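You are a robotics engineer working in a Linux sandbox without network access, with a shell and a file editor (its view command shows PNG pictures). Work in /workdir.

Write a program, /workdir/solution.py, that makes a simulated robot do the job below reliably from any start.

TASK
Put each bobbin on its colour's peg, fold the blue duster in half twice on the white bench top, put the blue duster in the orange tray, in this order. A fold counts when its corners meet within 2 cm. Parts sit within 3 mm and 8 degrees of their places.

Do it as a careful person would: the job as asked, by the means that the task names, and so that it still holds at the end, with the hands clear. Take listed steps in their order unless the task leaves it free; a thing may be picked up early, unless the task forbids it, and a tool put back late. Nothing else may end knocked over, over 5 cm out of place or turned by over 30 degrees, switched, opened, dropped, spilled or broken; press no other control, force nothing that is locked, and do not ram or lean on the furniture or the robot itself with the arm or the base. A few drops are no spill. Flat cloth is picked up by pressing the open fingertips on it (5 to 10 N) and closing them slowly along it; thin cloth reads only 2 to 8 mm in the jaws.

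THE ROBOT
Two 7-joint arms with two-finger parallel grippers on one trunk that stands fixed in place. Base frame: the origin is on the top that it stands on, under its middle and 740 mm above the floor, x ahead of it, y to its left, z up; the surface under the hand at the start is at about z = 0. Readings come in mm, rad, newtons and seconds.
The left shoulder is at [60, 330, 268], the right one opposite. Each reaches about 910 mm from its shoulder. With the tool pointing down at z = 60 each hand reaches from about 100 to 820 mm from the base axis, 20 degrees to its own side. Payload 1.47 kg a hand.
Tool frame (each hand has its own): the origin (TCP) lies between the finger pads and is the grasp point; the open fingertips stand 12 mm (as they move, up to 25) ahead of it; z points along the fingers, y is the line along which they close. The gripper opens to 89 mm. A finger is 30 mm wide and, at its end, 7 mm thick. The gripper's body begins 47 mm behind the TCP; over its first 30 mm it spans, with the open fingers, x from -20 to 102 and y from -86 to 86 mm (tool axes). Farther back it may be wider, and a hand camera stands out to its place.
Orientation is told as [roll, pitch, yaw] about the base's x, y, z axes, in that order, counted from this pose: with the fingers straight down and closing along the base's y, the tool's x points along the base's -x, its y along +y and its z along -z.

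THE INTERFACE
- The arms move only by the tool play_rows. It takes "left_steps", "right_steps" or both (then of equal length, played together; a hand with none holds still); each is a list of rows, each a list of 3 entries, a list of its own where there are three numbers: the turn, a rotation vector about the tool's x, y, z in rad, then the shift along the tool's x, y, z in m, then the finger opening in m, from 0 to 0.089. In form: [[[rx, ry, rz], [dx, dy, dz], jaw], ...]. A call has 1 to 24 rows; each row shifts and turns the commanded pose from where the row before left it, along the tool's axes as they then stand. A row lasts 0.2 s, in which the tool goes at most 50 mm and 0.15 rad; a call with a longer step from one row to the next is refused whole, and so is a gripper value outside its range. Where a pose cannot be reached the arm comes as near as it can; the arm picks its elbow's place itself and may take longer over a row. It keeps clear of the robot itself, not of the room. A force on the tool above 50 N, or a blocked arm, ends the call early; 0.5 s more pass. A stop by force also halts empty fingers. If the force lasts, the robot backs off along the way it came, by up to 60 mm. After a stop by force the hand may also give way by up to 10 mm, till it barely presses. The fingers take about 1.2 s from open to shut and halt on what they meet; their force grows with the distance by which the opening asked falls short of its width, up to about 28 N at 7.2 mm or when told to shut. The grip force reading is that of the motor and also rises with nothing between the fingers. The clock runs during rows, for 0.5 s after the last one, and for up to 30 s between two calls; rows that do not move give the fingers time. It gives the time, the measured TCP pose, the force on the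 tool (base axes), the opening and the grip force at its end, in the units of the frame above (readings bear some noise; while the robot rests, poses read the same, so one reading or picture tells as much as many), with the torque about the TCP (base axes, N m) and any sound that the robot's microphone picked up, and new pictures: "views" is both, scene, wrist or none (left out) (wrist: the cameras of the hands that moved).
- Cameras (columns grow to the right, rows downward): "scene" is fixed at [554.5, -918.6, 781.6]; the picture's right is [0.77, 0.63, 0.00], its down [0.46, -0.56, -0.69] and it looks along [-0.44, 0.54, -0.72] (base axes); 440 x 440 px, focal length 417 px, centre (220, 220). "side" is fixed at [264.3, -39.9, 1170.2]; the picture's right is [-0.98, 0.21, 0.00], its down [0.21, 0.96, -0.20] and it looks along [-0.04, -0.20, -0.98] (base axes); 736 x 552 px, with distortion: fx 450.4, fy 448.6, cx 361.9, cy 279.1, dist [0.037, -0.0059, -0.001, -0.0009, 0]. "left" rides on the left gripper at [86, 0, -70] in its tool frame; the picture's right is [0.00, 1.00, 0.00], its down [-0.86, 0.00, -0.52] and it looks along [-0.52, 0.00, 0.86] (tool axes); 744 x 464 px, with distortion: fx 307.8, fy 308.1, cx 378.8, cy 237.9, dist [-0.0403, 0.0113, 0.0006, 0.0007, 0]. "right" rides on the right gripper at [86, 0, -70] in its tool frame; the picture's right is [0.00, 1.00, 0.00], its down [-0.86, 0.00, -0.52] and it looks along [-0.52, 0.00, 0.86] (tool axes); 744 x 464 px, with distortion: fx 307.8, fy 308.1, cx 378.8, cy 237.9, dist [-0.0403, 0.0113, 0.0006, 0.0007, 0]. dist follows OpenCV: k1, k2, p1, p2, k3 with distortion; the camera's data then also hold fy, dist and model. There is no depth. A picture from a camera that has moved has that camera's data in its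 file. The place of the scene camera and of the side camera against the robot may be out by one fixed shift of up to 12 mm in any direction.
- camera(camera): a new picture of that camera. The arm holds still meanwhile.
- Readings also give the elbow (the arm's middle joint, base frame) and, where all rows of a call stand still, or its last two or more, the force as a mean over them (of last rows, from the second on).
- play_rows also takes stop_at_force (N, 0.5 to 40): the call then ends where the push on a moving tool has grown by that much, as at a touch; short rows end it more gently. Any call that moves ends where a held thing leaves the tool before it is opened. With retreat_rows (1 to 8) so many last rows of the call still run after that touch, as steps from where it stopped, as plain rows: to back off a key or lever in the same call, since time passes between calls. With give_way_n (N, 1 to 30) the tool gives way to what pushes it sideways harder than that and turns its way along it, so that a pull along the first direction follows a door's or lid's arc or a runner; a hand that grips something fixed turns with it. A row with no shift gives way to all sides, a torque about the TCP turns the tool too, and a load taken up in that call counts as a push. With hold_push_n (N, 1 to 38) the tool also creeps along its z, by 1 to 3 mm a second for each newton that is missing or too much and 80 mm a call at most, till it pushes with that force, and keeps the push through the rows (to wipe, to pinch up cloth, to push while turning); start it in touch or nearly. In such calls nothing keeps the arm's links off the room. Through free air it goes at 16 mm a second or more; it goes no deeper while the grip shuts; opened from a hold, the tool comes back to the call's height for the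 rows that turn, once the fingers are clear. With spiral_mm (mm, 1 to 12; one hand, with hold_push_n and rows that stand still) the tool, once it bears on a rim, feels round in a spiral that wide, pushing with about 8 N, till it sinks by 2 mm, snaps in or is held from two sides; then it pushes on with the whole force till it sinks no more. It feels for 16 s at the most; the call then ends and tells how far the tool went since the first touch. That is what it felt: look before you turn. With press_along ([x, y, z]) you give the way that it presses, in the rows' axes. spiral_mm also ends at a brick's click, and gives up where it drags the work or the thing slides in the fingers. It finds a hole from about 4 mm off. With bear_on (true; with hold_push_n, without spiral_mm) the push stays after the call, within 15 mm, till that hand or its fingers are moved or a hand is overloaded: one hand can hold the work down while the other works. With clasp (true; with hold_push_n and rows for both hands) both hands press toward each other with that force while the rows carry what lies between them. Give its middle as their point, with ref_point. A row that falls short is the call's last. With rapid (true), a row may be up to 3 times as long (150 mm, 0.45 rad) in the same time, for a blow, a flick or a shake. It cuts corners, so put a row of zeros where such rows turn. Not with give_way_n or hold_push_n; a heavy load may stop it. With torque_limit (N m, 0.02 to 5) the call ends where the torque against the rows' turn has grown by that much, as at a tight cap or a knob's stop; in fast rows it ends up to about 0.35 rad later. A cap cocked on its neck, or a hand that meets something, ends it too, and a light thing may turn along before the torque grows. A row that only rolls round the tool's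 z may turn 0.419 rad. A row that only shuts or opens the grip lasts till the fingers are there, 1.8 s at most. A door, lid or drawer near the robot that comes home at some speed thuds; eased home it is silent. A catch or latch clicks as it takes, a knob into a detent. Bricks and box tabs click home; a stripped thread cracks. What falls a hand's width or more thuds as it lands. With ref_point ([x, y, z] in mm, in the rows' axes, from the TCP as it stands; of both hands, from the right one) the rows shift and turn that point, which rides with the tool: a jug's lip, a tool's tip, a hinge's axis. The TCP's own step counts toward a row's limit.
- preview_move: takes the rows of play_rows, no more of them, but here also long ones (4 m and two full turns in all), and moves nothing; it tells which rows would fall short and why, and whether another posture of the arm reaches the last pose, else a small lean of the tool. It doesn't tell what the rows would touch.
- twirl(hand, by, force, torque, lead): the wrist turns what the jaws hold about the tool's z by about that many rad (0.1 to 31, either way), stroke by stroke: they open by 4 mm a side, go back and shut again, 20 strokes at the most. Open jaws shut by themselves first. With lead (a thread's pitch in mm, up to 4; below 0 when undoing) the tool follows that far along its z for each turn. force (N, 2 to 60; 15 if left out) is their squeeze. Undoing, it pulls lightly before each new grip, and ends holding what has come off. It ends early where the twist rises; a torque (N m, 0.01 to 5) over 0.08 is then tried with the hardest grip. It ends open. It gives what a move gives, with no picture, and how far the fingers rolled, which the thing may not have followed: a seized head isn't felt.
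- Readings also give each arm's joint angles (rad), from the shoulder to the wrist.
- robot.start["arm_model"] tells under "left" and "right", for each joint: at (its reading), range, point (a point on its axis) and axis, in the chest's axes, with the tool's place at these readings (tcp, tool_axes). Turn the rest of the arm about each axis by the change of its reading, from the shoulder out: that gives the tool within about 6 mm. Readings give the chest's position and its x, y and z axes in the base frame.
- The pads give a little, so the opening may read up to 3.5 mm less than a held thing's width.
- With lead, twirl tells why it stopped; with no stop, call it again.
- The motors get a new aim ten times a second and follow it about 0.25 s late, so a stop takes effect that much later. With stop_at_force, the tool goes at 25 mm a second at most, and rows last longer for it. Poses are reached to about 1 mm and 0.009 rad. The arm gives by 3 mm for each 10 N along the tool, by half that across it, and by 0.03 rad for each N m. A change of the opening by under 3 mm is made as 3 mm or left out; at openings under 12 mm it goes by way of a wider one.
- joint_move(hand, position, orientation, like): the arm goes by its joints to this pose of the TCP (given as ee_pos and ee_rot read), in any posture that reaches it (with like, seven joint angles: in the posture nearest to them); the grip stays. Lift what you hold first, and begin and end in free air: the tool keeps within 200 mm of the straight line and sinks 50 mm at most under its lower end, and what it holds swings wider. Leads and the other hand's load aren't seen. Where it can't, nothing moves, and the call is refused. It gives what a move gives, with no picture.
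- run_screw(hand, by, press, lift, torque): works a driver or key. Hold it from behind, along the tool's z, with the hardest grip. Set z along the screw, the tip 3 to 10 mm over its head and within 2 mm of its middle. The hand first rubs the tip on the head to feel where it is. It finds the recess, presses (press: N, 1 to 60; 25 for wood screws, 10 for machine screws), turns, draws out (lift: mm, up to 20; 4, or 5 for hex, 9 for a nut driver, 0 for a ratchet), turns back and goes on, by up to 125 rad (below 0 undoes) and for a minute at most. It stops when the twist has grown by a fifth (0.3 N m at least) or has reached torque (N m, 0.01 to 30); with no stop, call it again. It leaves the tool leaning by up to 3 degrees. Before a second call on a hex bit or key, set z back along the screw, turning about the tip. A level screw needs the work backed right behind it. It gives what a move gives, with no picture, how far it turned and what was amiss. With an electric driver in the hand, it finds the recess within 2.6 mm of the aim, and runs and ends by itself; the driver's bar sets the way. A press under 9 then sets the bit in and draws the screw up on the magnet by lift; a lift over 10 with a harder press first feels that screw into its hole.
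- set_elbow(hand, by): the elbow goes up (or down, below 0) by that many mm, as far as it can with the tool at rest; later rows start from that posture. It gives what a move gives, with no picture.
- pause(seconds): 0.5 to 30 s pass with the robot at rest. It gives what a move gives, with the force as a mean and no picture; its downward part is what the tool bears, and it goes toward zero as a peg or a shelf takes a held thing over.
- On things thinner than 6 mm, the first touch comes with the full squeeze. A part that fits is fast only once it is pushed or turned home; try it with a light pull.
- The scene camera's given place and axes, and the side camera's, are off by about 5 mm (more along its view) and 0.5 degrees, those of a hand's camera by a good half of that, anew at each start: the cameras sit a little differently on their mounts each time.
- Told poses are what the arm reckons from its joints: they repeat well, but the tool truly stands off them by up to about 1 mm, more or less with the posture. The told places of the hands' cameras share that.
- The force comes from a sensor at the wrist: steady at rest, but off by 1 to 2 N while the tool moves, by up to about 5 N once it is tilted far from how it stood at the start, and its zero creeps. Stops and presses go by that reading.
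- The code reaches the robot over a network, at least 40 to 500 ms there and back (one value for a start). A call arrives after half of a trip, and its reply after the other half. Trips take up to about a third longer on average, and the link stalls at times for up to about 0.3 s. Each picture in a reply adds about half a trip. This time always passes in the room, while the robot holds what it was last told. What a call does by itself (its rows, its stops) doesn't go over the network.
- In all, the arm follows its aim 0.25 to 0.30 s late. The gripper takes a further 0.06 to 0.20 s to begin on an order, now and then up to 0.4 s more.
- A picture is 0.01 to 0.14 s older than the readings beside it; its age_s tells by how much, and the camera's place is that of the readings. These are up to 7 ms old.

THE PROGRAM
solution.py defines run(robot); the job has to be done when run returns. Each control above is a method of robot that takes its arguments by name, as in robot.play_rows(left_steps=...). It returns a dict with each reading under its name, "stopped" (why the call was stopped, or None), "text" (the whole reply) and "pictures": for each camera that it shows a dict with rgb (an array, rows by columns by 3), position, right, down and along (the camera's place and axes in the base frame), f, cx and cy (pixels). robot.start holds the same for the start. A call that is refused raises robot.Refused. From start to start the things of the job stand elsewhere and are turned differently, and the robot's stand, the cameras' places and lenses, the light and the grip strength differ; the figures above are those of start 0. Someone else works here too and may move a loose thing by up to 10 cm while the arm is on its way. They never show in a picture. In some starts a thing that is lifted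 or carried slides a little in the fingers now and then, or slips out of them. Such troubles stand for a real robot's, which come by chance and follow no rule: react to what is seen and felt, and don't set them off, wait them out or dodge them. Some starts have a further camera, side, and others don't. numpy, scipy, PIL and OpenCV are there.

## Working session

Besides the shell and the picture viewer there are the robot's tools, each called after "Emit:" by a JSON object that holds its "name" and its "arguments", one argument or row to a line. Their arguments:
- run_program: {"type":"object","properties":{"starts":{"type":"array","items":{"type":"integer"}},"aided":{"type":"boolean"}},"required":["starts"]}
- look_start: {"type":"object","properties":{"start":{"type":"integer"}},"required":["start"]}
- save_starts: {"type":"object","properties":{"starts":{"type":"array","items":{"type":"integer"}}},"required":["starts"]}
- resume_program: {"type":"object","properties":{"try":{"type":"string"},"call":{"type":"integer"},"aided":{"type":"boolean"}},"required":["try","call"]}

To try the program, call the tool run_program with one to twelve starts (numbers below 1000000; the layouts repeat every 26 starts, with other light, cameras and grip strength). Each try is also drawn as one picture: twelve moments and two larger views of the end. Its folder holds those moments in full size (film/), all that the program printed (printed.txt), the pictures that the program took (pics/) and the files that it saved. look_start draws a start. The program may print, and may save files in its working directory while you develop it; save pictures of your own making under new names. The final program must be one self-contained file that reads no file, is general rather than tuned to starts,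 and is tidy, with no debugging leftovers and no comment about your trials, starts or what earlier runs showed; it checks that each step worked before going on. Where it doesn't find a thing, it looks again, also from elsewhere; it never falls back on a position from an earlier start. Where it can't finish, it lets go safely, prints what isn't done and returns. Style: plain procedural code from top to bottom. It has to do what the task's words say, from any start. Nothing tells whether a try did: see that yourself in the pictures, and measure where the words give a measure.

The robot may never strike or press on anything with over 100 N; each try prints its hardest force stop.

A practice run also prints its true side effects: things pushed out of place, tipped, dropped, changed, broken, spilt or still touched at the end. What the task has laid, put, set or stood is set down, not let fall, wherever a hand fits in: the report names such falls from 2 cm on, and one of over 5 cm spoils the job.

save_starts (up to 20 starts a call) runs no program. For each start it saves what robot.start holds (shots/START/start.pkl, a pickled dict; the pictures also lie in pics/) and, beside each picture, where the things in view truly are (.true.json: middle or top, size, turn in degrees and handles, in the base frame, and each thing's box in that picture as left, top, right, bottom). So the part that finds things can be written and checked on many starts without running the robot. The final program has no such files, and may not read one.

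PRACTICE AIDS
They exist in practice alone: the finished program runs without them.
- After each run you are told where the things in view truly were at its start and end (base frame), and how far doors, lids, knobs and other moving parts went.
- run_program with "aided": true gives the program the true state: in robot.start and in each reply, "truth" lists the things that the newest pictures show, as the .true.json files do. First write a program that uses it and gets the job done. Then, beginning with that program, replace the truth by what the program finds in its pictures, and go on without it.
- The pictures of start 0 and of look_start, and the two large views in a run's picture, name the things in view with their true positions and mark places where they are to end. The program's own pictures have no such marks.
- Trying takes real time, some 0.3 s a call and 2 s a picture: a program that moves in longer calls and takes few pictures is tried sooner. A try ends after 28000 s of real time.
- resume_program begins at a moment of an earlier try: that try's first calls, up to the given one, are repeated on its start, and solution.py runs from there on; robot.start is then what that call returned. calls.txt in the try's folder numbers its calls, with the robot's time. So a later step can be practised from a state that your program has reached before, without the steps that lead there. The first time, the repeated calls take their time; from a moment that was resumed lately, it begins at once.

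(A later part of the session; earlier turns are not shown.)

View /workdir/v/a.png

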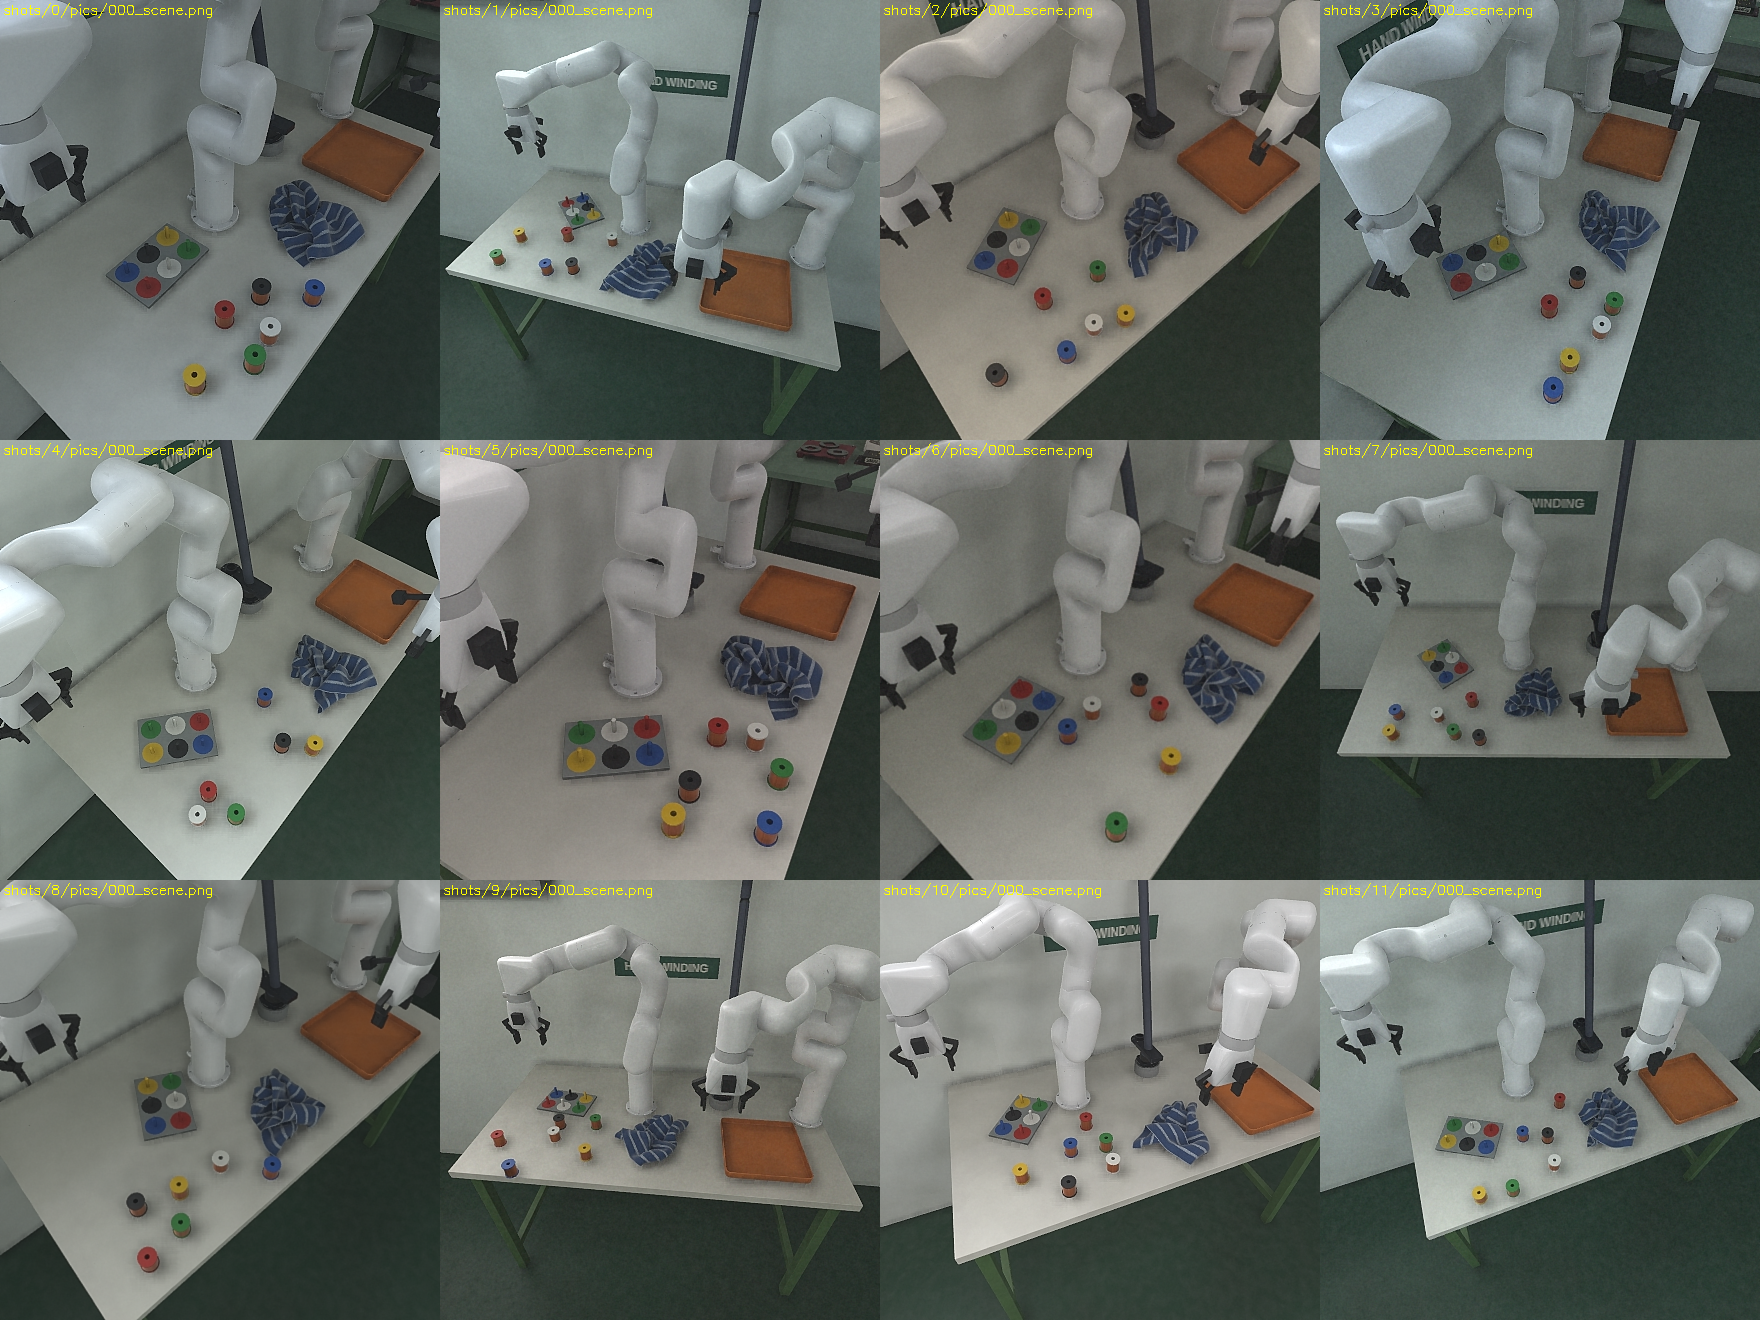

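```bash
cd /workdir; cat > ov.py <<'E'
import pickle,json,glob,os
import numpy as np
for i in range(40):
    s=pickle.load(open(f'shots/{i}/start.pkl','rb'))
    T={}
    for f in glob.glob(f'shots/{i}/pics/*.true.json'):
        for t in json.load(open(f))['things']: T[t['name']]=t
    d=T.get('blue duster',{})
    r=lambda v: None if v is None else [int(x) for x in v]
    print(i,int('side' in s['pictures']),'bench',r(T.get('white bench top',{}).get('top',[0,0])[:2]),'tray',r(T.get('orange tray',{}).get('centre')),'hold',r(T['bobbin holder']['centre'][:2]),T['bobbin holder']['yaw'],'dust',r(d.get('centre')),d.get('lies_open'),[r(c) for c in d.get('own_corners',[])],sum('wire' in n for n in T),[n for n in T if 'wire' not in n and n not in ('blue duster','white bench top','orange tray','bobbin holder','cloth tray')])
E
python3 ov.py; python3 mont.py v/a.png 3 0.85 $(for i in $(seq 0 11); do echo shots/$i/pics/000_side.png; done)
```

```text
0 1 bench [110, -260] tray [260, 125, 14] hold [61, -539] 91.0 dust [256, -198, 19] 0.29 [[223, -225, 1], [145, -143, 1], [313, -187, 1], [335, -334, 1]] 6 []
1 1 bench [110, -260] tray [260, 125, 14] hold [31, -593] 45.0 dust [262, -216, 19] 0.29 [[246, -262, 1], [156, -185, 1], [327, -204, 1], [399, -344, 1]] 6 []
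2 1 bench [110, -260] tray [260, 125, 14] hold [42, -574] 119.0 dust [264, -238, 22] 0.21 [[248, -260, 1], [156, -190, 1], [355, -242, 6], [337, -379, 1]] 6 []
3 1 bench [110, -260] tray [260, 125, 14] hold [25, -517] 52.0 dust [302, -249, 20] 0.25 [[279, -280, 1], [196, -205, 1], [386, -241, 1], [389, -383, 1]] 6 []
4 1 bench [160, -110] tray None hold [160, -516] -129.0 dust [353, -66, 20] 0.24 [[337, -98, 1], [237, -42, 1], [439, -57, 1], [414, -201, 5]] 6 []
5 1 bench [160, -210] tray [310, 175, 14] hold [126, -522] -145.0 dust [319, -166, 20] 0.27 [[309, -204, 1], [209, -157, 3], [372, -148, 1], [393, -298, 1]] 6 []
6 1 bench [160, -210] tray [310, 175, 14] hold [65, -575] -81.0 dust [370, -168, 22] 0.21 [[358, -209, 1], [272, -123, 1], [432, -167, 1], [373, -247, 14]] 6 []
7 1 bench [0, 0] tray [260, 125, 14] hold [89, -621] -140.0 dust [237, -260, 22] 0.19 [[225, -280, 1], [135, -226, 2], [280, -255, 16], [265, -369, 9]] 6 []
8 1 bench [110, -260] tray [260, 125, 14] hold [70, -502] 153.0 dust [299, -272, 22] 0.21 [[279, -302, 1], [199, -220, 1], [342, -274, 33], [374, -397, 1]] 6 []
9 1 bench [0, 0] tray [260, 125, 14] hold [64, -642] 82.0 dust [237, -256, 19] 0.25 [[209, -275, 1], [154, -181, 1], [303, -281, 1], [219, -400, 1]] 6 []
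10 1 bench [160, -110] tray [310, 275, 14] hold [99, -523] 143.0 dust [339, -68, 20] 0.23 [[311, -86, 1], [261, 19, 3], [400, -87, 1], [354, -229, 1]] 6 []
11 1 bench [160, -110] tray None hold [225, -561] -120.0 dust [326, -79, 21] 0.24 [[310, -102, 1], [213, -52, 8], [370, -63, 1], [417, -200, 17]] 6 []
12 1 bench [110, -260] tray [260, 125, 14] hold [18, -554] 76.0 dust [321, -204, 22] 0.22 [[309, -240, 1], [205, -161, 2], [388, -187, 1], [437, -312, 2]] 6 []
13 1 bench [160, -210] tray [310, 175, 14] hold [93, -564] 70.0 dust [277, -180, 22] 0.23 [[239, -203, 1], [188, -95, 4], [335, -181, 1], [278, -333, 1]] 6 []
14 1 bench [160, -210] tray [310, 175, 14] hold [185, -574] -92.0 dust [322, -200, 23] 0.2 [[298, -220, 1], [249, -110, 2], [377, -234, 10], [281, -305, 12]] 6 []
15 1 bench [160, -10] tray None hold [37, -172] 177.0 dust [350, 18, 22] 0.21 [[341, -5, 1], [232, 32, 8], [376, 26, 20], [421, -102, 1]] 6 []
16 1 bench [110, -260] tray [260, 125, 14] hold [50, -543] 74.0 dust [304, -204, 20] 0.28 [[287, -232, 1], [206, -141, 1], [358, -208, 1], [388, -369, 1]] 6 []
17 1 bench [160, -210] tray [310, 175, 14] hold [167, -542] 75.0 dust [325, -198, 20] 0.25 [[295, -214, 1], [251, -109, 1], [366, -202, 1], [287, -307, 5]] 6 []
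18 1 bench [160, -210] tray [310, 175, 14] hold [113, -576] 95.0 dust [298, -154, 22] 0.22 [[285, -187, 1], [196, -113, 1], [356, -160, 5], [346, -292, 1]] 6 []
19 1 bench [110, -260] tray [260, 125, 14] hold [26, -576] -73.0 dust [325, -230, 20] 0.24 [[290, -249, 1], [232, -165, 8], [375, -222, 1], [335, -378, 1]] 6 []
20 1 bench [110, -260] tray [260, 125, 14] hold [53, -534] 19.0 dust [287, -224, 21] 0.26 [[247, -254, 4], [201, -145, 2], [365, -256, 1], [353, -367, 1]] 6 []
21 1 bench [110, -260] tray [260, 125, 14] hold [20, -535] 27.0 dust [228, -220, 22] 0.2 [[225, -241, 1], [121, -198, 7], [276, -209, 15], [313, -351, 6]] 6 []
22 1 bench [160, -210] tray [310, 175, 14] hold [85, -573] -124.0 dust [344, -152, 21] 0.24 [[330, -182, 1], [218, -113, 1], [418, -135, 1], [458, -275, 9]] 6 []
23 1 bench [160, -210] tray [310, 175, 14] hold [67, -500] 22.0 dust [248, -192, 20] 0.25 [[222, -210, 1], [175, -107, 1], [315, -212, 1], [229, -334, 1]] 6 []
24 1 bench [160, 90] tray [310, 475, 14] hold [188, -115] -6.0 dust [355, 122, 21] 0.24 [[334, 92, 1], [254, 175, 1], [418, 119, 1], [441, -18, 9]] 6 []
25 1 bench [160, -210] tray [310, 175, 14] hold [150, -571] -28.0 dust [291, -176, 19] 0.26 [[282, -215, 1], [165, -181, 3], [344, -150, 5], [411, -288, 1]] 6 []
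26 1 bench [110, -260] tray [260, 125, 14] hold [61, -539] 91.0 dust [256, -198, 19] 0.29 [[223, -225, 1], [145, -143, 1], [313, -187, 1], [335, -334, 1]] 6 []
27 1 bench [110, -260] tray [260, 125, 14] hold [31, -593] 45.0 dust [262, -216, 19] 0.29 [[246, -262, 1], [156, -185, 1], [327, -204, 1], [399, -344, 1]] 6 []
28 1 bench [110, -260] tray [260, 125, 14] hold [42, -574] 119.0 dust [264, -238, 22] 0.21 [[248, -260, 1], [156, -190, 1], [355, -242, 6], [337, -379, 1]] 6 []
29 1 bench [110, -260] tray [260, 125, 14] hold [25, -517] 52.0 dust [302, -249, 20] 0.25 [[279, -280, 1], [196, -205, 1], [386, -241, 1], [389, -383, 1]] 6 []
30 1 bench [160, -110] tray [310, 275, 14] hold [160, -516] -129.0 dust [353, -66, 20] 0.24 [[337, -98, 1], [237, -42, 1], [439, -57, 1], [414, -201, 5]] 6 []
31 1 bench [160, -210] tray [310, 175, 14] hold [126, -522] -145.0 dust [319, -166, 20] 0.27 [[309, -204, 1], [209, -157, 3], [372, -148, 1], [393, -298, 1]] 6 []
32 1 bench [160, -210] tray [310, 175, 14] hold [65, -575] -81.0 dust [370, -168, 22] 0.21 [[358, -209, 1], [272, -123, 1], [432, -167, 1], [373, -247, 14]] 6 []
33 1 bench [0, 0] tray [260, 125, 14] hold [89, -621] -140.0 dust [237, -260, 22] 0.19 [[225, -280, 1], [135, -226, 2], [280, -255, 16], [265, -369, 9]] 6 []
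34 1 bench [110, -260] tray [260, 125, 14] hold [70, -502] 153.0 dust [299, -272, 22] 0.21 [[279, -302, 1], [199, -220, 1], [342, -274, 33], [374, -397, 1]] 6 []
35 1 bench [0, 0] tray [260, 125, 14] hold [64, -642] 82.0 dust [237, -256, 19] 0.25 [[209, -275, 1], [154, -181, 1], [303, -281, 1], [219, -400, 1]] 6 []
36 1 bench [160, -110] tray None hold [99, -523] 143.0 dust [339, -68, 20] 0.23 [[311, -86, 1], [261, 19, 3], [400, -87, 1], [354, -229, 1]] 6 []
37 1 bench [160, -110] tray [310, 275, 14] hold [225, -561] -120.0 dust [326, -79, 21] 0.24 [[310, -102, 1], [213, -52, 8], [370, -63, 1], [417, -200, 17]] 6 []
38 1 bench [110, -260] tray [260, 125, 14] hold [18, -554] 76.0 dust [321, -204, 22] 0.22 [[309, -240, 1], [205, -161, 2], [388, -187, 1], [437, -312, 2]] 6 []
39 1 bench [160, -210] tray [310, 175, 14] hold [93, -564] 70.0 dust [277, -180, 22] 0.23 [[239, -203, 1], [188, -95, 4], [335, -181, 1], [278, -333, 1]] 6 []
```

View /workdir/v/a.png

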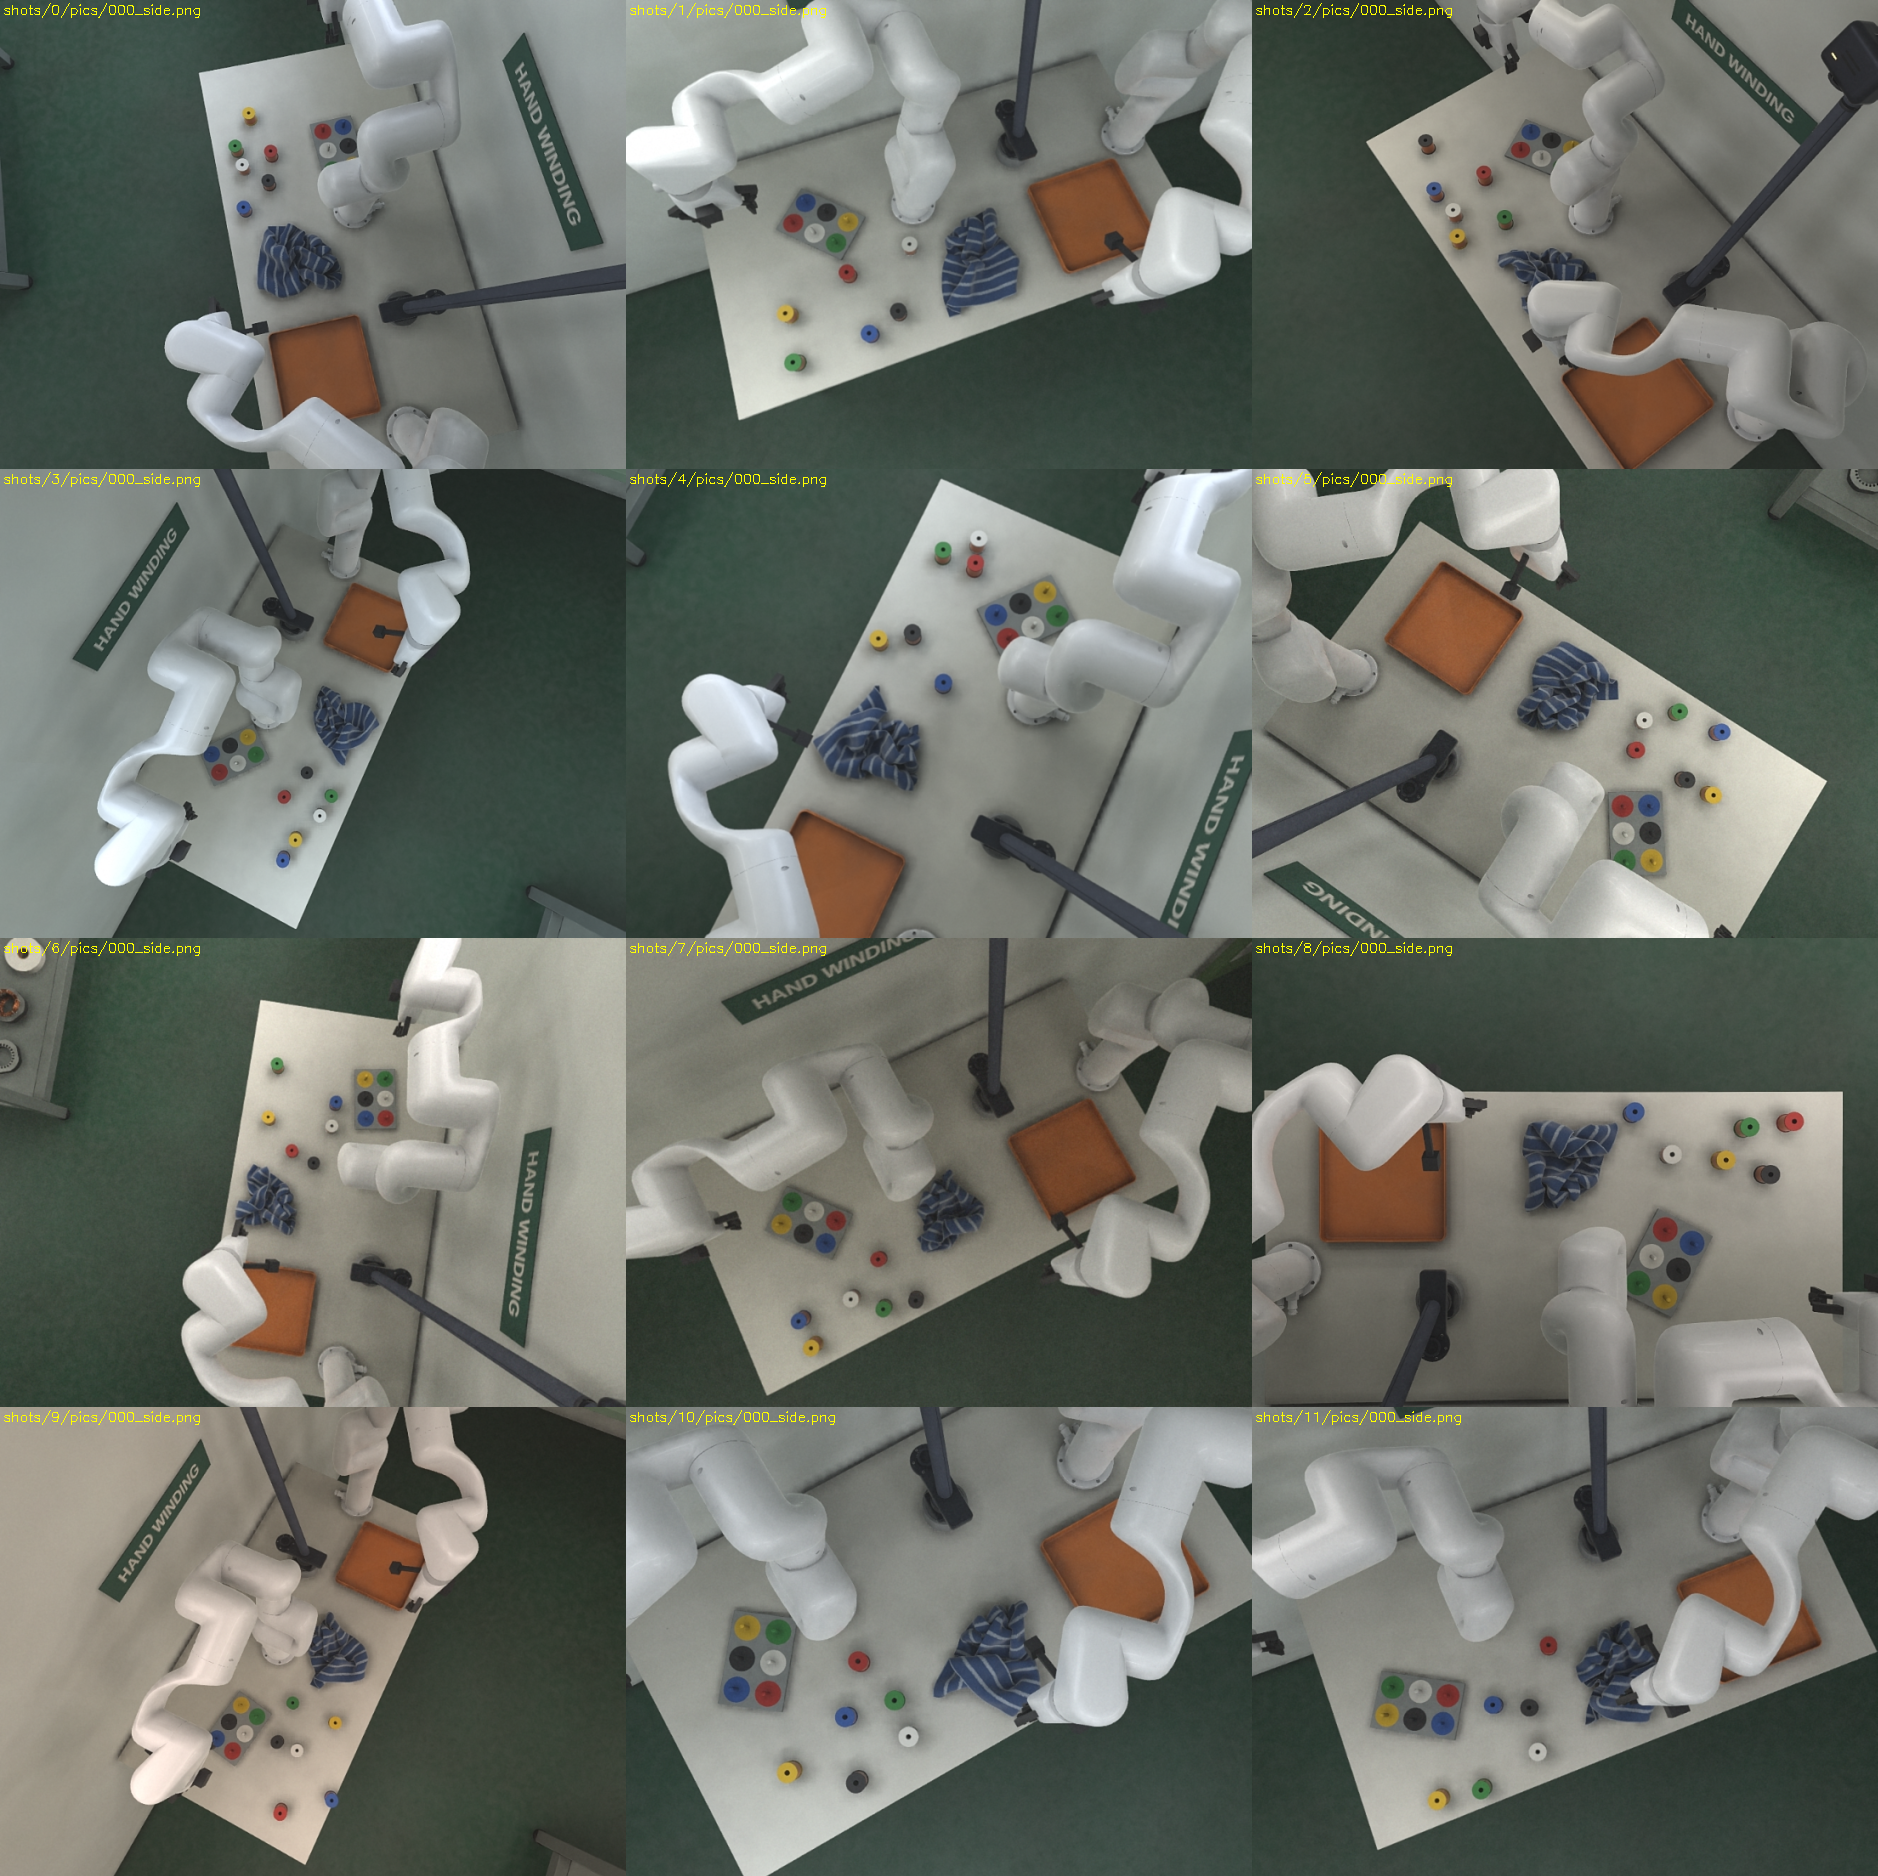

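```bash
cd /workdir; python3 mont.py v/a.png 3 0.85 shots/15/pics/000_{side,scene,left}.png shots/24/pics/000_{side,scene,left}.png shots/15/pics/000_right.png shots/24/pics/000_right.png shots/10/pics/000_left.png; grep -A10 -E '^(15|24) ' overview.txt | cut -c1-250
```

```text
15 ['scene', 'right', 'left', 'side'] [500.8, -10.5, 247.6] [418.9, -484.9, 323.8] [-0.0, -0.2, 267.9] scene [ 864.  -384.4  873.3]
      {'name': 'bobbin holder', 'centre': [37.0, -172.0, 24.0], 'size': [208.0, 140.0, 48.0], 'yaw': 177.0, 'tilt': 0, 'foot_top_z': [0.0, 48.0]}
      red wire bobbin [450.0, -150.0, 23.0] [41.0, 41.0, 46.0] 0
      white wire bobbin [349.0, -174.0, 23.0] [41.0, 41.0, 46.0] 0
      green wire bobbin [463.0, -498.0, 23.0] [41.0, 41.0, 46.0] 0
      blue wire bobbin [262.0, -433.0, 23.0] [41.0, 41.0, 46.0] 0
      black wire bobbin [283.0, -312.0, 23.0] [41.0, 41.0, 46.0] 0
      yellow wire bobbin [371.0, -435.0, 23.0] [41.0, 41.0, 46.0] 0
      {'name': 'blue duster', 'centre': [350.0, 18.0, 22.0], 'corners': [[451.0, -90.0, 3.0], [397.0, 113.0, 42.0], [238.0, 70.0, 24.0], [320.0, -72.0, 11.0]], 'top_z': 73.0, 'own_corners': [[341.0, -5.0, 1.0], [232.0, 32.0, 8.0], [376.0, 26.0, 20.0]
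      {'name': 'white bench top', 'top': [160.0, -10.0, 0.0], 'size': [1280.0, 680.0], 'yaw': 90.0}
16 ['scene', 'right', 'left', 'side'] [462.7, -10.0, 289.1] [68.0, -730.4, 347.3] [0.0, 0.0, 268.0] scene [839.  -24.7 977.8]
--
24 ['scene', 'right', 'left', 'side'] [439.9, 143.8, 267.8] [414.5, -206.4, 298.5] [0.0, 0.0, 268.0] scene [856.6 290.  918. ]
      {'name': 'bobbin holder', 'centre': [188.0, -115.0, 24.0], 'size': [208.0, 140.0, 48.0], 'yaw': -6.0, 'tilt': 0, 'foot_top_z': [0.0, 48.0]}
      red wire bobbin [442.0, -328.0, 23.0] [41.0, 41.0, 46.0] 0
      white wire bobbin [371.0, -118.0, 23.0] [41.0, 41.0, 46.0] 0
      green wire bobbin [221.0, -339.0, 23.0] [41.0, 41.0, 46.0] 0
      blue wire bobbin [316.0, -249.0, 23.0] [41.0, 41.0, 46.0] 0
      black wire bobbin [409.0, -201.0, 23.0] [41.0, 41.0, 46.0] 0
      yellow wire bobbin [318.0, -343.0, 23.0] [41.0, 41.0, 46.0] 0
      {'name': 'blue duster', 'centre': [355.0, 122.0, 21.0], 'corners': [[491.0, 144.0, 12.0], [259.0, 202.0, 39.0], [268.0, 101.0, 1.0], [441.0, -18.0, 9.0]], 'top_z': 70.0, 'own_corners': [[334.0, 92.0, 1.0], [254.0, 175.0, 1.0], [418.0, 119.0, 1.
      {'name': 'white bench top', 'top': [160.0, 90.0, 0.0], 'size': [1280.0, 680.0], 'yaw': 90.0}
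      {'name': 'orange tray', 'centre': [310.0, 475.0, 14.0], 'size': [272.0, 272.0, 28.0], 'yaw': 90.0, 'tilt': 0, 'foot_top_z': [0.0, 28.0]}
```

View /workdir/v/a.png

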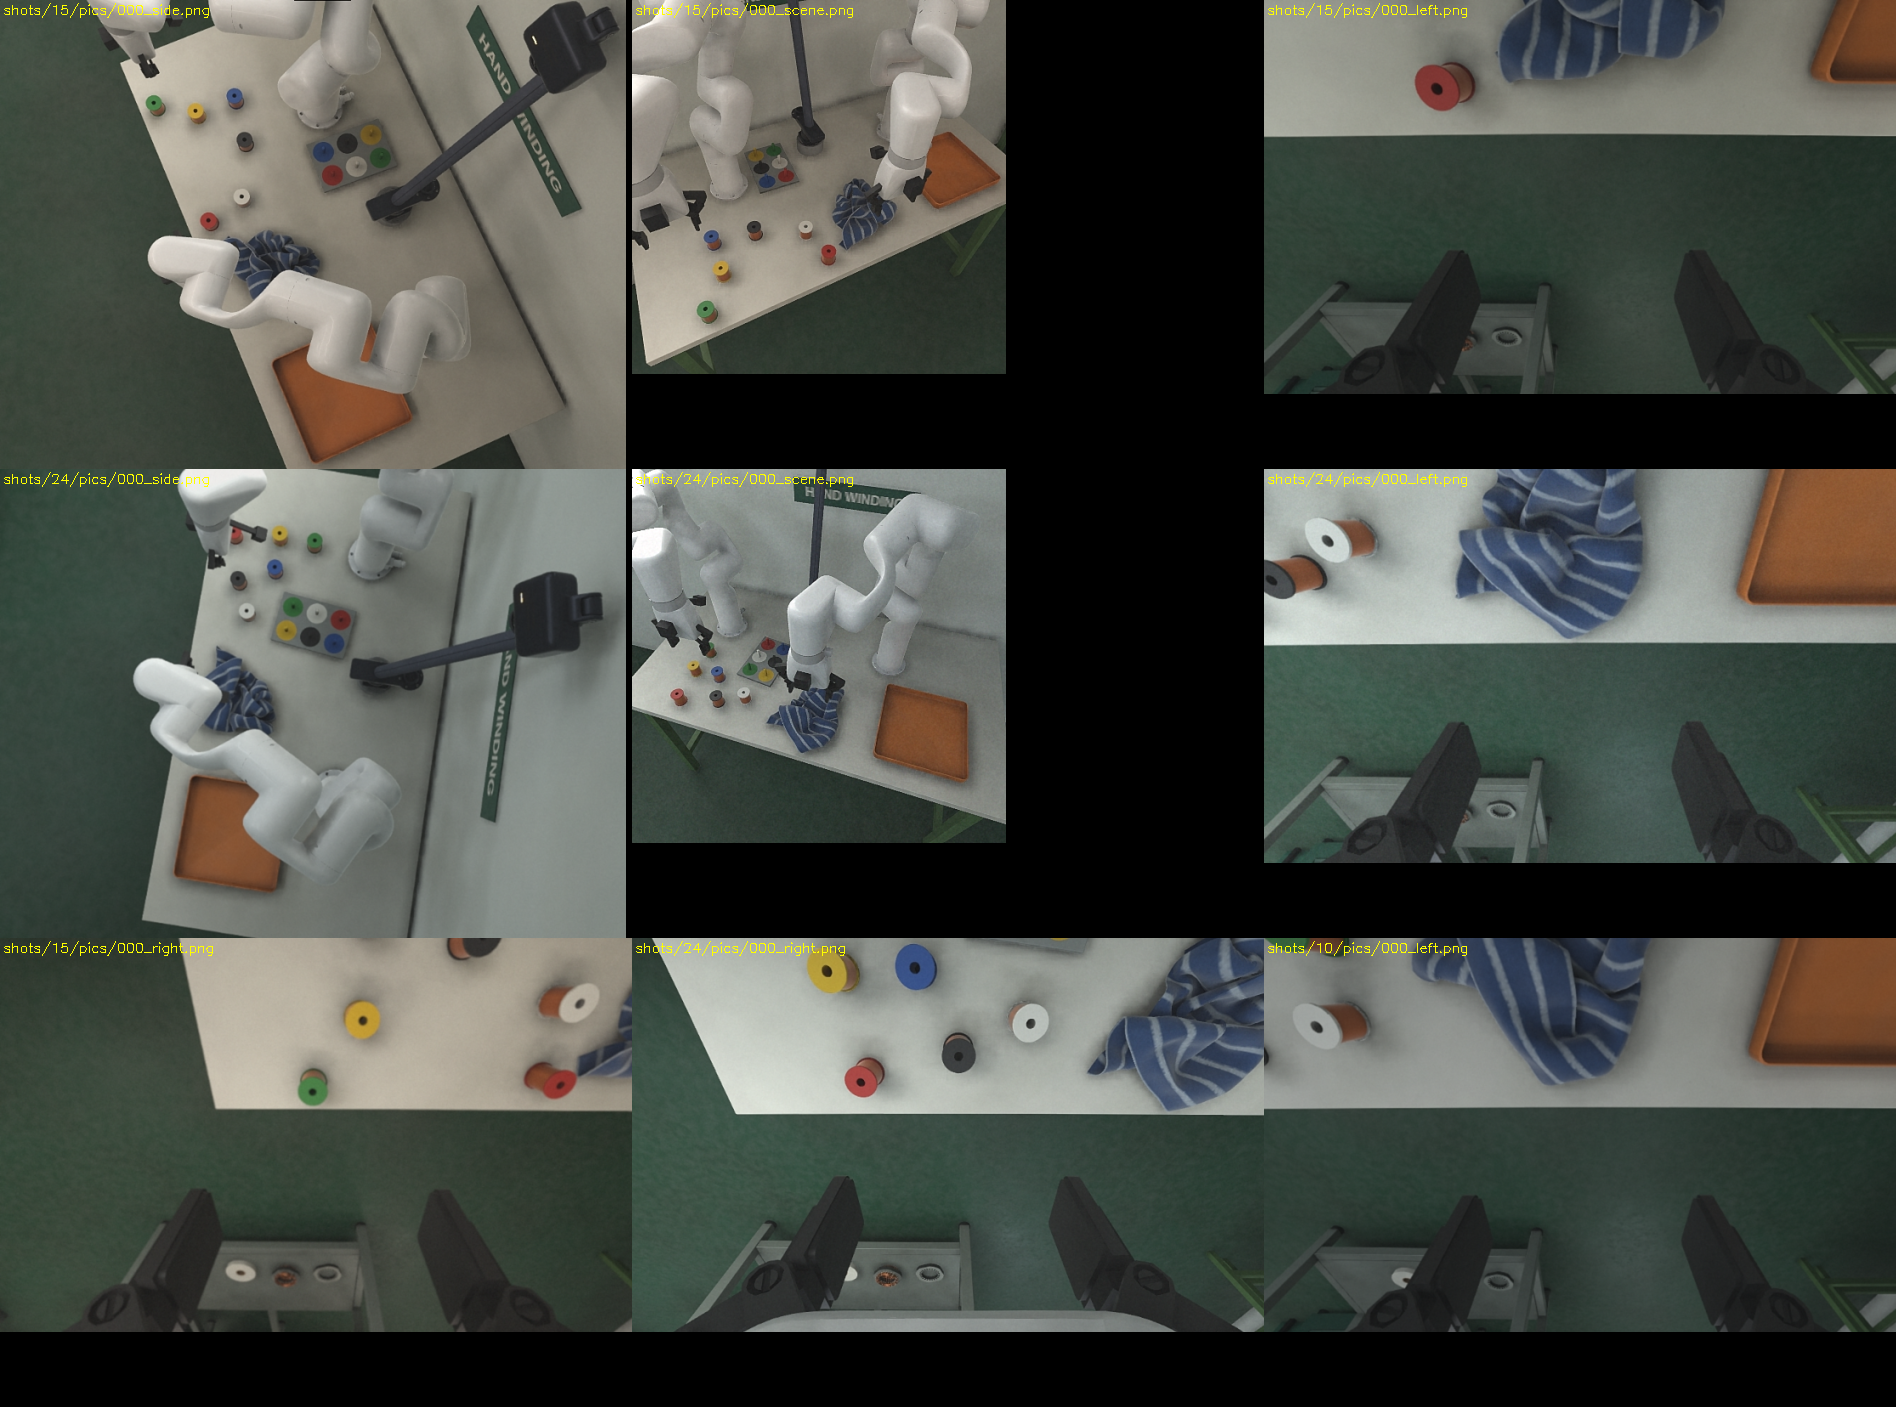

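```bash
cd /workdir; mkdir -p dev; cat > dev/lib0.py <<'E'
import time, json, pickle, os
import numpy as np
import cv2
from scipy.spatial.transform import Rotation as Rot

DOWN = np.diag([-1.0, 1.0, -1.0])
S = {}
def A(*v): return np.array(v, float)
def rot_of(rpy): return Rot.from_euler('xyz', rpy).as_matrix() @ DOWN
def down(yaw, pitch=0.0, roll=0.0): return rot_of(np.radians([roll, pitch, yaw]))
def begin(robot):
    S['robot'] = robot; S['r'] = robot.start; S['t0'] = time.time(); S['n'] = 0
    S['jaw'] = {h: (robot.start[h + '_finger_gap'] if robot.start[h + '_finger_gap'] > 12 else 0.0) for h in ('left', 'right')}
def pos(h): return np.array(S['r'][h + '_ee_pos'], float)
def ori(h): return rot_of(S['r'][h + '_ee_rot'])
def duster():
    for t in S['r'].get('truth', []) or []:
        if t['name'] == 'blue duster': return t
def report(tag=''):
    r = S['r']
    print(f"[{tag}] t={r['clock']:.1f} real={time.time()-S['t0']:.0f} stop={r['stopped']}")
    for h in ('left', 'right'):
        print('    ', h, r[h + '_ee_pos'], np.degrees(r[h + '_ee_rot']).round(1), 'F', r[h + '_contact_force'], 'gap', r[h + '_finger_gap'], r[h + '_gripper_force'], 'q', r[h + '_joint angles'])
    d = duster()
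    if d: print('     duster', {k: v for k, v in d.items() if k not in ('name', 'box')})
def rows_for(h, way, counts):
    p, R, jaw = pos(h), ori(h), S['jaw'][h]
    rows = []
    for (p1, R1, j1), n in zip(way, counts):
        p1 = p if p1 is None else np.array(p1, float); R1 = R if R1 is None else R1; j1 = jaw if j1 is None else j1
        rv = Rot.from_matrix(R.T @ R1).as_rotvec() / n
        dp = (p1 - p) / n; j0 = jaw
        for k in range(n):
            rows.append([rv.tolist(), (R.T @ dp / 1000).tolist(), float(np.clip(j0 + (j1 - j0) * (k + 1) / n, 0, 89)) / 1000])
            R = R @ Rot.from_rotvec(rv).as_matrix()
        p, jaw = p1, j1
    S['jaw'][h] = min(jaw, 89)
    return rows
def move(ways, step=45.0, turn=0.14, least=1, **kw):
    n = len(next(iter(ways.values())))
    counts = [least] * n
    for h, way in ways.items():
        p, R = pos(h), ori(h)
        for i, (p1, R1, _) in enumerate(way):
            p1 = p if p1 is None else np.array(p1, float); R1 = R if R1 is None else R1
            counts[i] = max(counts[i], int(np.ceil(np.linalg.norm(p1 - p) / step)), int(np.ceil(Rot.from_matrix(R.T @ R1).magnitude() / turn)))
            p, R = p1, R1
    rows = {h: rows_for(h, way, counts) for h, way in ways.items()}
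    total = sum(counts)
    views = kw.pop('views', 'none')
    for i in range(0, total, 24):
        S['r'] = S['robot'].play_rows(**{h + '_steps': r[i:i + 24] for h, r in rows.items()}, views=views if i + 24 >= total else 'none', **kw)
        if S['r']['stopped']: break
    return S['r']
def go(h, p=None, R=None, jaw=None, **kw): return move({h: [(p, R, jaw)]}, **kw)
def cam(name):
    r = S['robot'].camera(camera=name)
    if 'truth' in r: S['r'] = {**S['r'], 'truth': r['truth']}
    return r['pictures'][name]
def jmove(h, p, R, like=None):
    rpy = Rot.from_matrix(R @ DOWN).as_euler('xyz').tolist()
    kw = {} if like is None else {'like': [float(x) for x in like]}
    S['r'] = S['robot'].joint_move(hand=h, position=[float(x) for x in p], orientation=rpy, **kw)
    return S['r']
E
cat > dev/e1.py <<'E'
def run(robot):
    begin(robot); report('start')
    print(robot.start.keys())
    c = A(*duster()['own_corners'][3])
    go('left', (400, 250, 350), down(60)); report('left away')
    print(S['r']['text']); print(S['r'].keys())
    go('right', (300, -560, 300), down(90)); report('r1')
    go('right', (330, -320, 200), down(100), 40); report('r2')
    cam('right')
    go('right', (327, -318, 30), down(100), 40, views='wrist'); report('r3')
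    go('right', (327, -318, 5), None, 40, step=5, stop_at_force=4); report('touch')
    print(S['r']['text'])
    go('right', None, None, 0, least=10, hold_push_n=7, views='wrist'); report('pinch')
    print(S['r']['text'])
    go('right', (340, -230, 300), None, 0, views='both'); report('lift1')
    go('right', (360, -200, 600), None, 0, views='both'); report('lift2')
    cam('side'); report('side')
E
cat dev/lib0.py dev/e1.py > solution.py
```

```text
(no output)
```

Emit:
{"name": "run_program", "arguments": {
  "starts": [0],
  "aided": true
}}

```text
start 0: the program ran to its end; ended at 26 s after 10 calls; force stops 0; side effects: wiping cloth is still touched; picture: runs/003_start0/film.png
truly, at the start (base frame, mm): bobbin holder middle [61.0, -539.0, 24.0], turned 91.0 degrees; red wire bobbin middle [276.0, -560.0, 23.0], turned 75.0 degrees; white wire bobbin middle [372.0, -533.0, 23.0], turned -3.0 degrees; green wire bobbin middle [382.0, -600.0, 23.0], turned 54.0 degrees; blue wire bobbin middle [393.0, -397.0, 23.0], turned 12.0 degrees; black wire bobbin middle [303.0, -465.0, 23.0], turned -161.0 degrees; yellow wire bobbin middle [319.0, -702.0, 23.0], turned 135.0 degrees; blue duster middle [256.0, -198.0, 19.0], its own corners [[223.0, -225.0, 1.0], [145.0, -143.0, 1.0], [313.0, -187.0, 1.0], [335.0, -334.0, 1.0]], 29% lying open; white bench top top [110.0, -260.0, 0.0], turned 90.0 degrees; cloth tray top [260.0, 125.0, 4.0], turned 90.0 degrees; orange tray middle [260.0, 125.0, 14.0], turned 90.0 degrees
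truly, at the end (base frame, mm): bobbin holder middle [61.0, -539.0, 24.0], turned 91.0 degrees; red wire bobbin middle [276.0, -560.0, 23.0], turned 75.0 degrees; white wire bobbin middle [372.0, -533.0, 23.0], turned -3.0 degrees; green wire bobbin middle [382.0, -600.0, 23.0], turned 54.0 degrees; blue wire bobbin middle [393.0, -397.0, 23.0], turned 12.0 degrees; black wire bobbin middle [303.0, -465.0, 23.0], turned -161.0 degrees; yellow wire bobbin middle [319.0, -702.0, 23.0], turned 135.0 degrees; blue duster middle [354.0, -175.0, 365.0], its own corners [[402.0, -219.0, 221.0], [297.0, -147.0, 128.0], [376.0, -199.0, 324.0], [376.0, -215.0, 542.0]], 12% lying open; white bench top top [110.0, -260.0, 0.0], turned 90.0 degrees; cloth tray top [260.0, 125.0, 4.0], turned 90.0 degrees; orange tray middle [260.0, 125.0, 14.0], turned 90.0 degrees
er_gap: 88.8
left_gripper_force: 0.1
left_joint angles: [0.305, -0.438, -0.056, 2.115, -0.028, 1.463, -1.836]
left_elbow: [-13.1, 355.9, 556.0]
right_ee_pos: [329.1, -318.0, 26.3]
right_ee_rot: [-0.002, -0.002, 1.747]
right_contact_force: [-0.5, -0.4, 6.8]
right_mean force: [-0.56, -0.22, 6.99]
right_wrist_torque: [0.02, 0.0, 0.01]
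right_finger_gap: 2.9
right_gripper_force: 3.0
right_joint angles: [-0.763, -0.267, 0.96, 2.934, 0.562, 0.421, 1.052]
right_elbow: [55.0, -266.1, 558.9]
right joints allow a turn about the tool's z of: [1.222, -4.538]
chest position: [-0.1, 0.0, 268.0]
chest axes: [[1.0, 0.0, 0.0001], [0.0, 1.0, -0.0001], [-0.0001, 0.0001, 1.0]]
[lift1] t=21.8 real=48 stop=None
     left [399.5, 250.1, 349.7] [-0.1 -0.2 60. ] F [0.3, 0.0, -0.2] gap 88.8 0.1 q [0.305, -0.438, -0.056, 2.114, -0.028, 1.463, -1.836]
     right [338.9, -229.6, 297.7] [-1.000e-01  0.000e+00  1.001e+02] F [-0.2, 0.3, 0.2] gap 2.4 2.8 q [-0.541, -0.829, 0.613, 2.374, 0.44, 1.501, 1.265]
     duster {'centre': [281.0, -192.0, 95.0], 'corners': [[382.0, -206.0, 74.0], [176.0, -101.0, 11.0], [163.0, -215.0, 7.0], [382.0, -253.0, 27.0]], 'top_z': 300.0, 'own_corners': [[232.0, -216.0, 1.0], [147.0, -131.0, 4.0], [328.0, -274.0, 37.0], [361.0, -240.0, 238.0]], 'lies_open': 0.21}
[lift2] t=25.1 real=57 stop=None
     left [399.5, 250.1, 349.7] [-0.1 -0.2 60. ] F [0.2, -0.1, -0.2] gap 88.8 0.1 q [0.305, -0.438, -0.056, 2.115, -0.028, 1.463, -1.836]
     right [361.1, -199.8, 599.6] [-0.1 -0.1 99.7] F [0.0, 0.2, -0.4] gap 2.4 2.6 q [-0.661, -0.051, 0.984, 0.878, 0.059, 2.288, 1.763]
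     duster {'centre': [347.0, -174.0, 366.0], 'corners': [[440.0, -172.0, 322.0], [379.0, -91.0, 258.0], [279.0, -170.0, 137.0], [312.0, -278.0, 218.0]], 'top_z': 601.0, 'own_corners': [[397.0, -169.0, 218.0], [283.0, -157.0, 129.0], [371.0, -180.0, 323.0], [379.0, -214.0, 541.0]], 'lies_open': 0.11}
[side] t=25.1 real=59 stop=None
     left [399.5, 250.1, 349.7] [-0.1 -0.2 60. ] F [0.2, -0.1, -0.2] gap 88.8 0.1 q [0.305, -0.438, -0.056, 2.115, -0.028, 1.463, -1.836]
     right [361.1, -199.8, 599.6] [-0.1 -0.1 99.7] F [0.0, 0.2, -0.4] gap 2.4 2.6 q [-0.661, -0.051, 0.984, 0.878, 0.059, 2.288, 1.763]
     duster {'centre': [356.0, -173.0, 365.0], 'corners': [[444.0, -184.0, 324.0], [382.0, -90.0, 249.0], [298.0, -145.0, 127.0], [333.0, -266.0, 214.0]], 'top_z': 601.0, 'own_corners': [[402.0, -211.0, 220.0], [298.0, -145.0, 127.0], [378.0, -199.0, 325.0], [375.0, -215.0, 542.0]], 'lies_open': 0.11}
```

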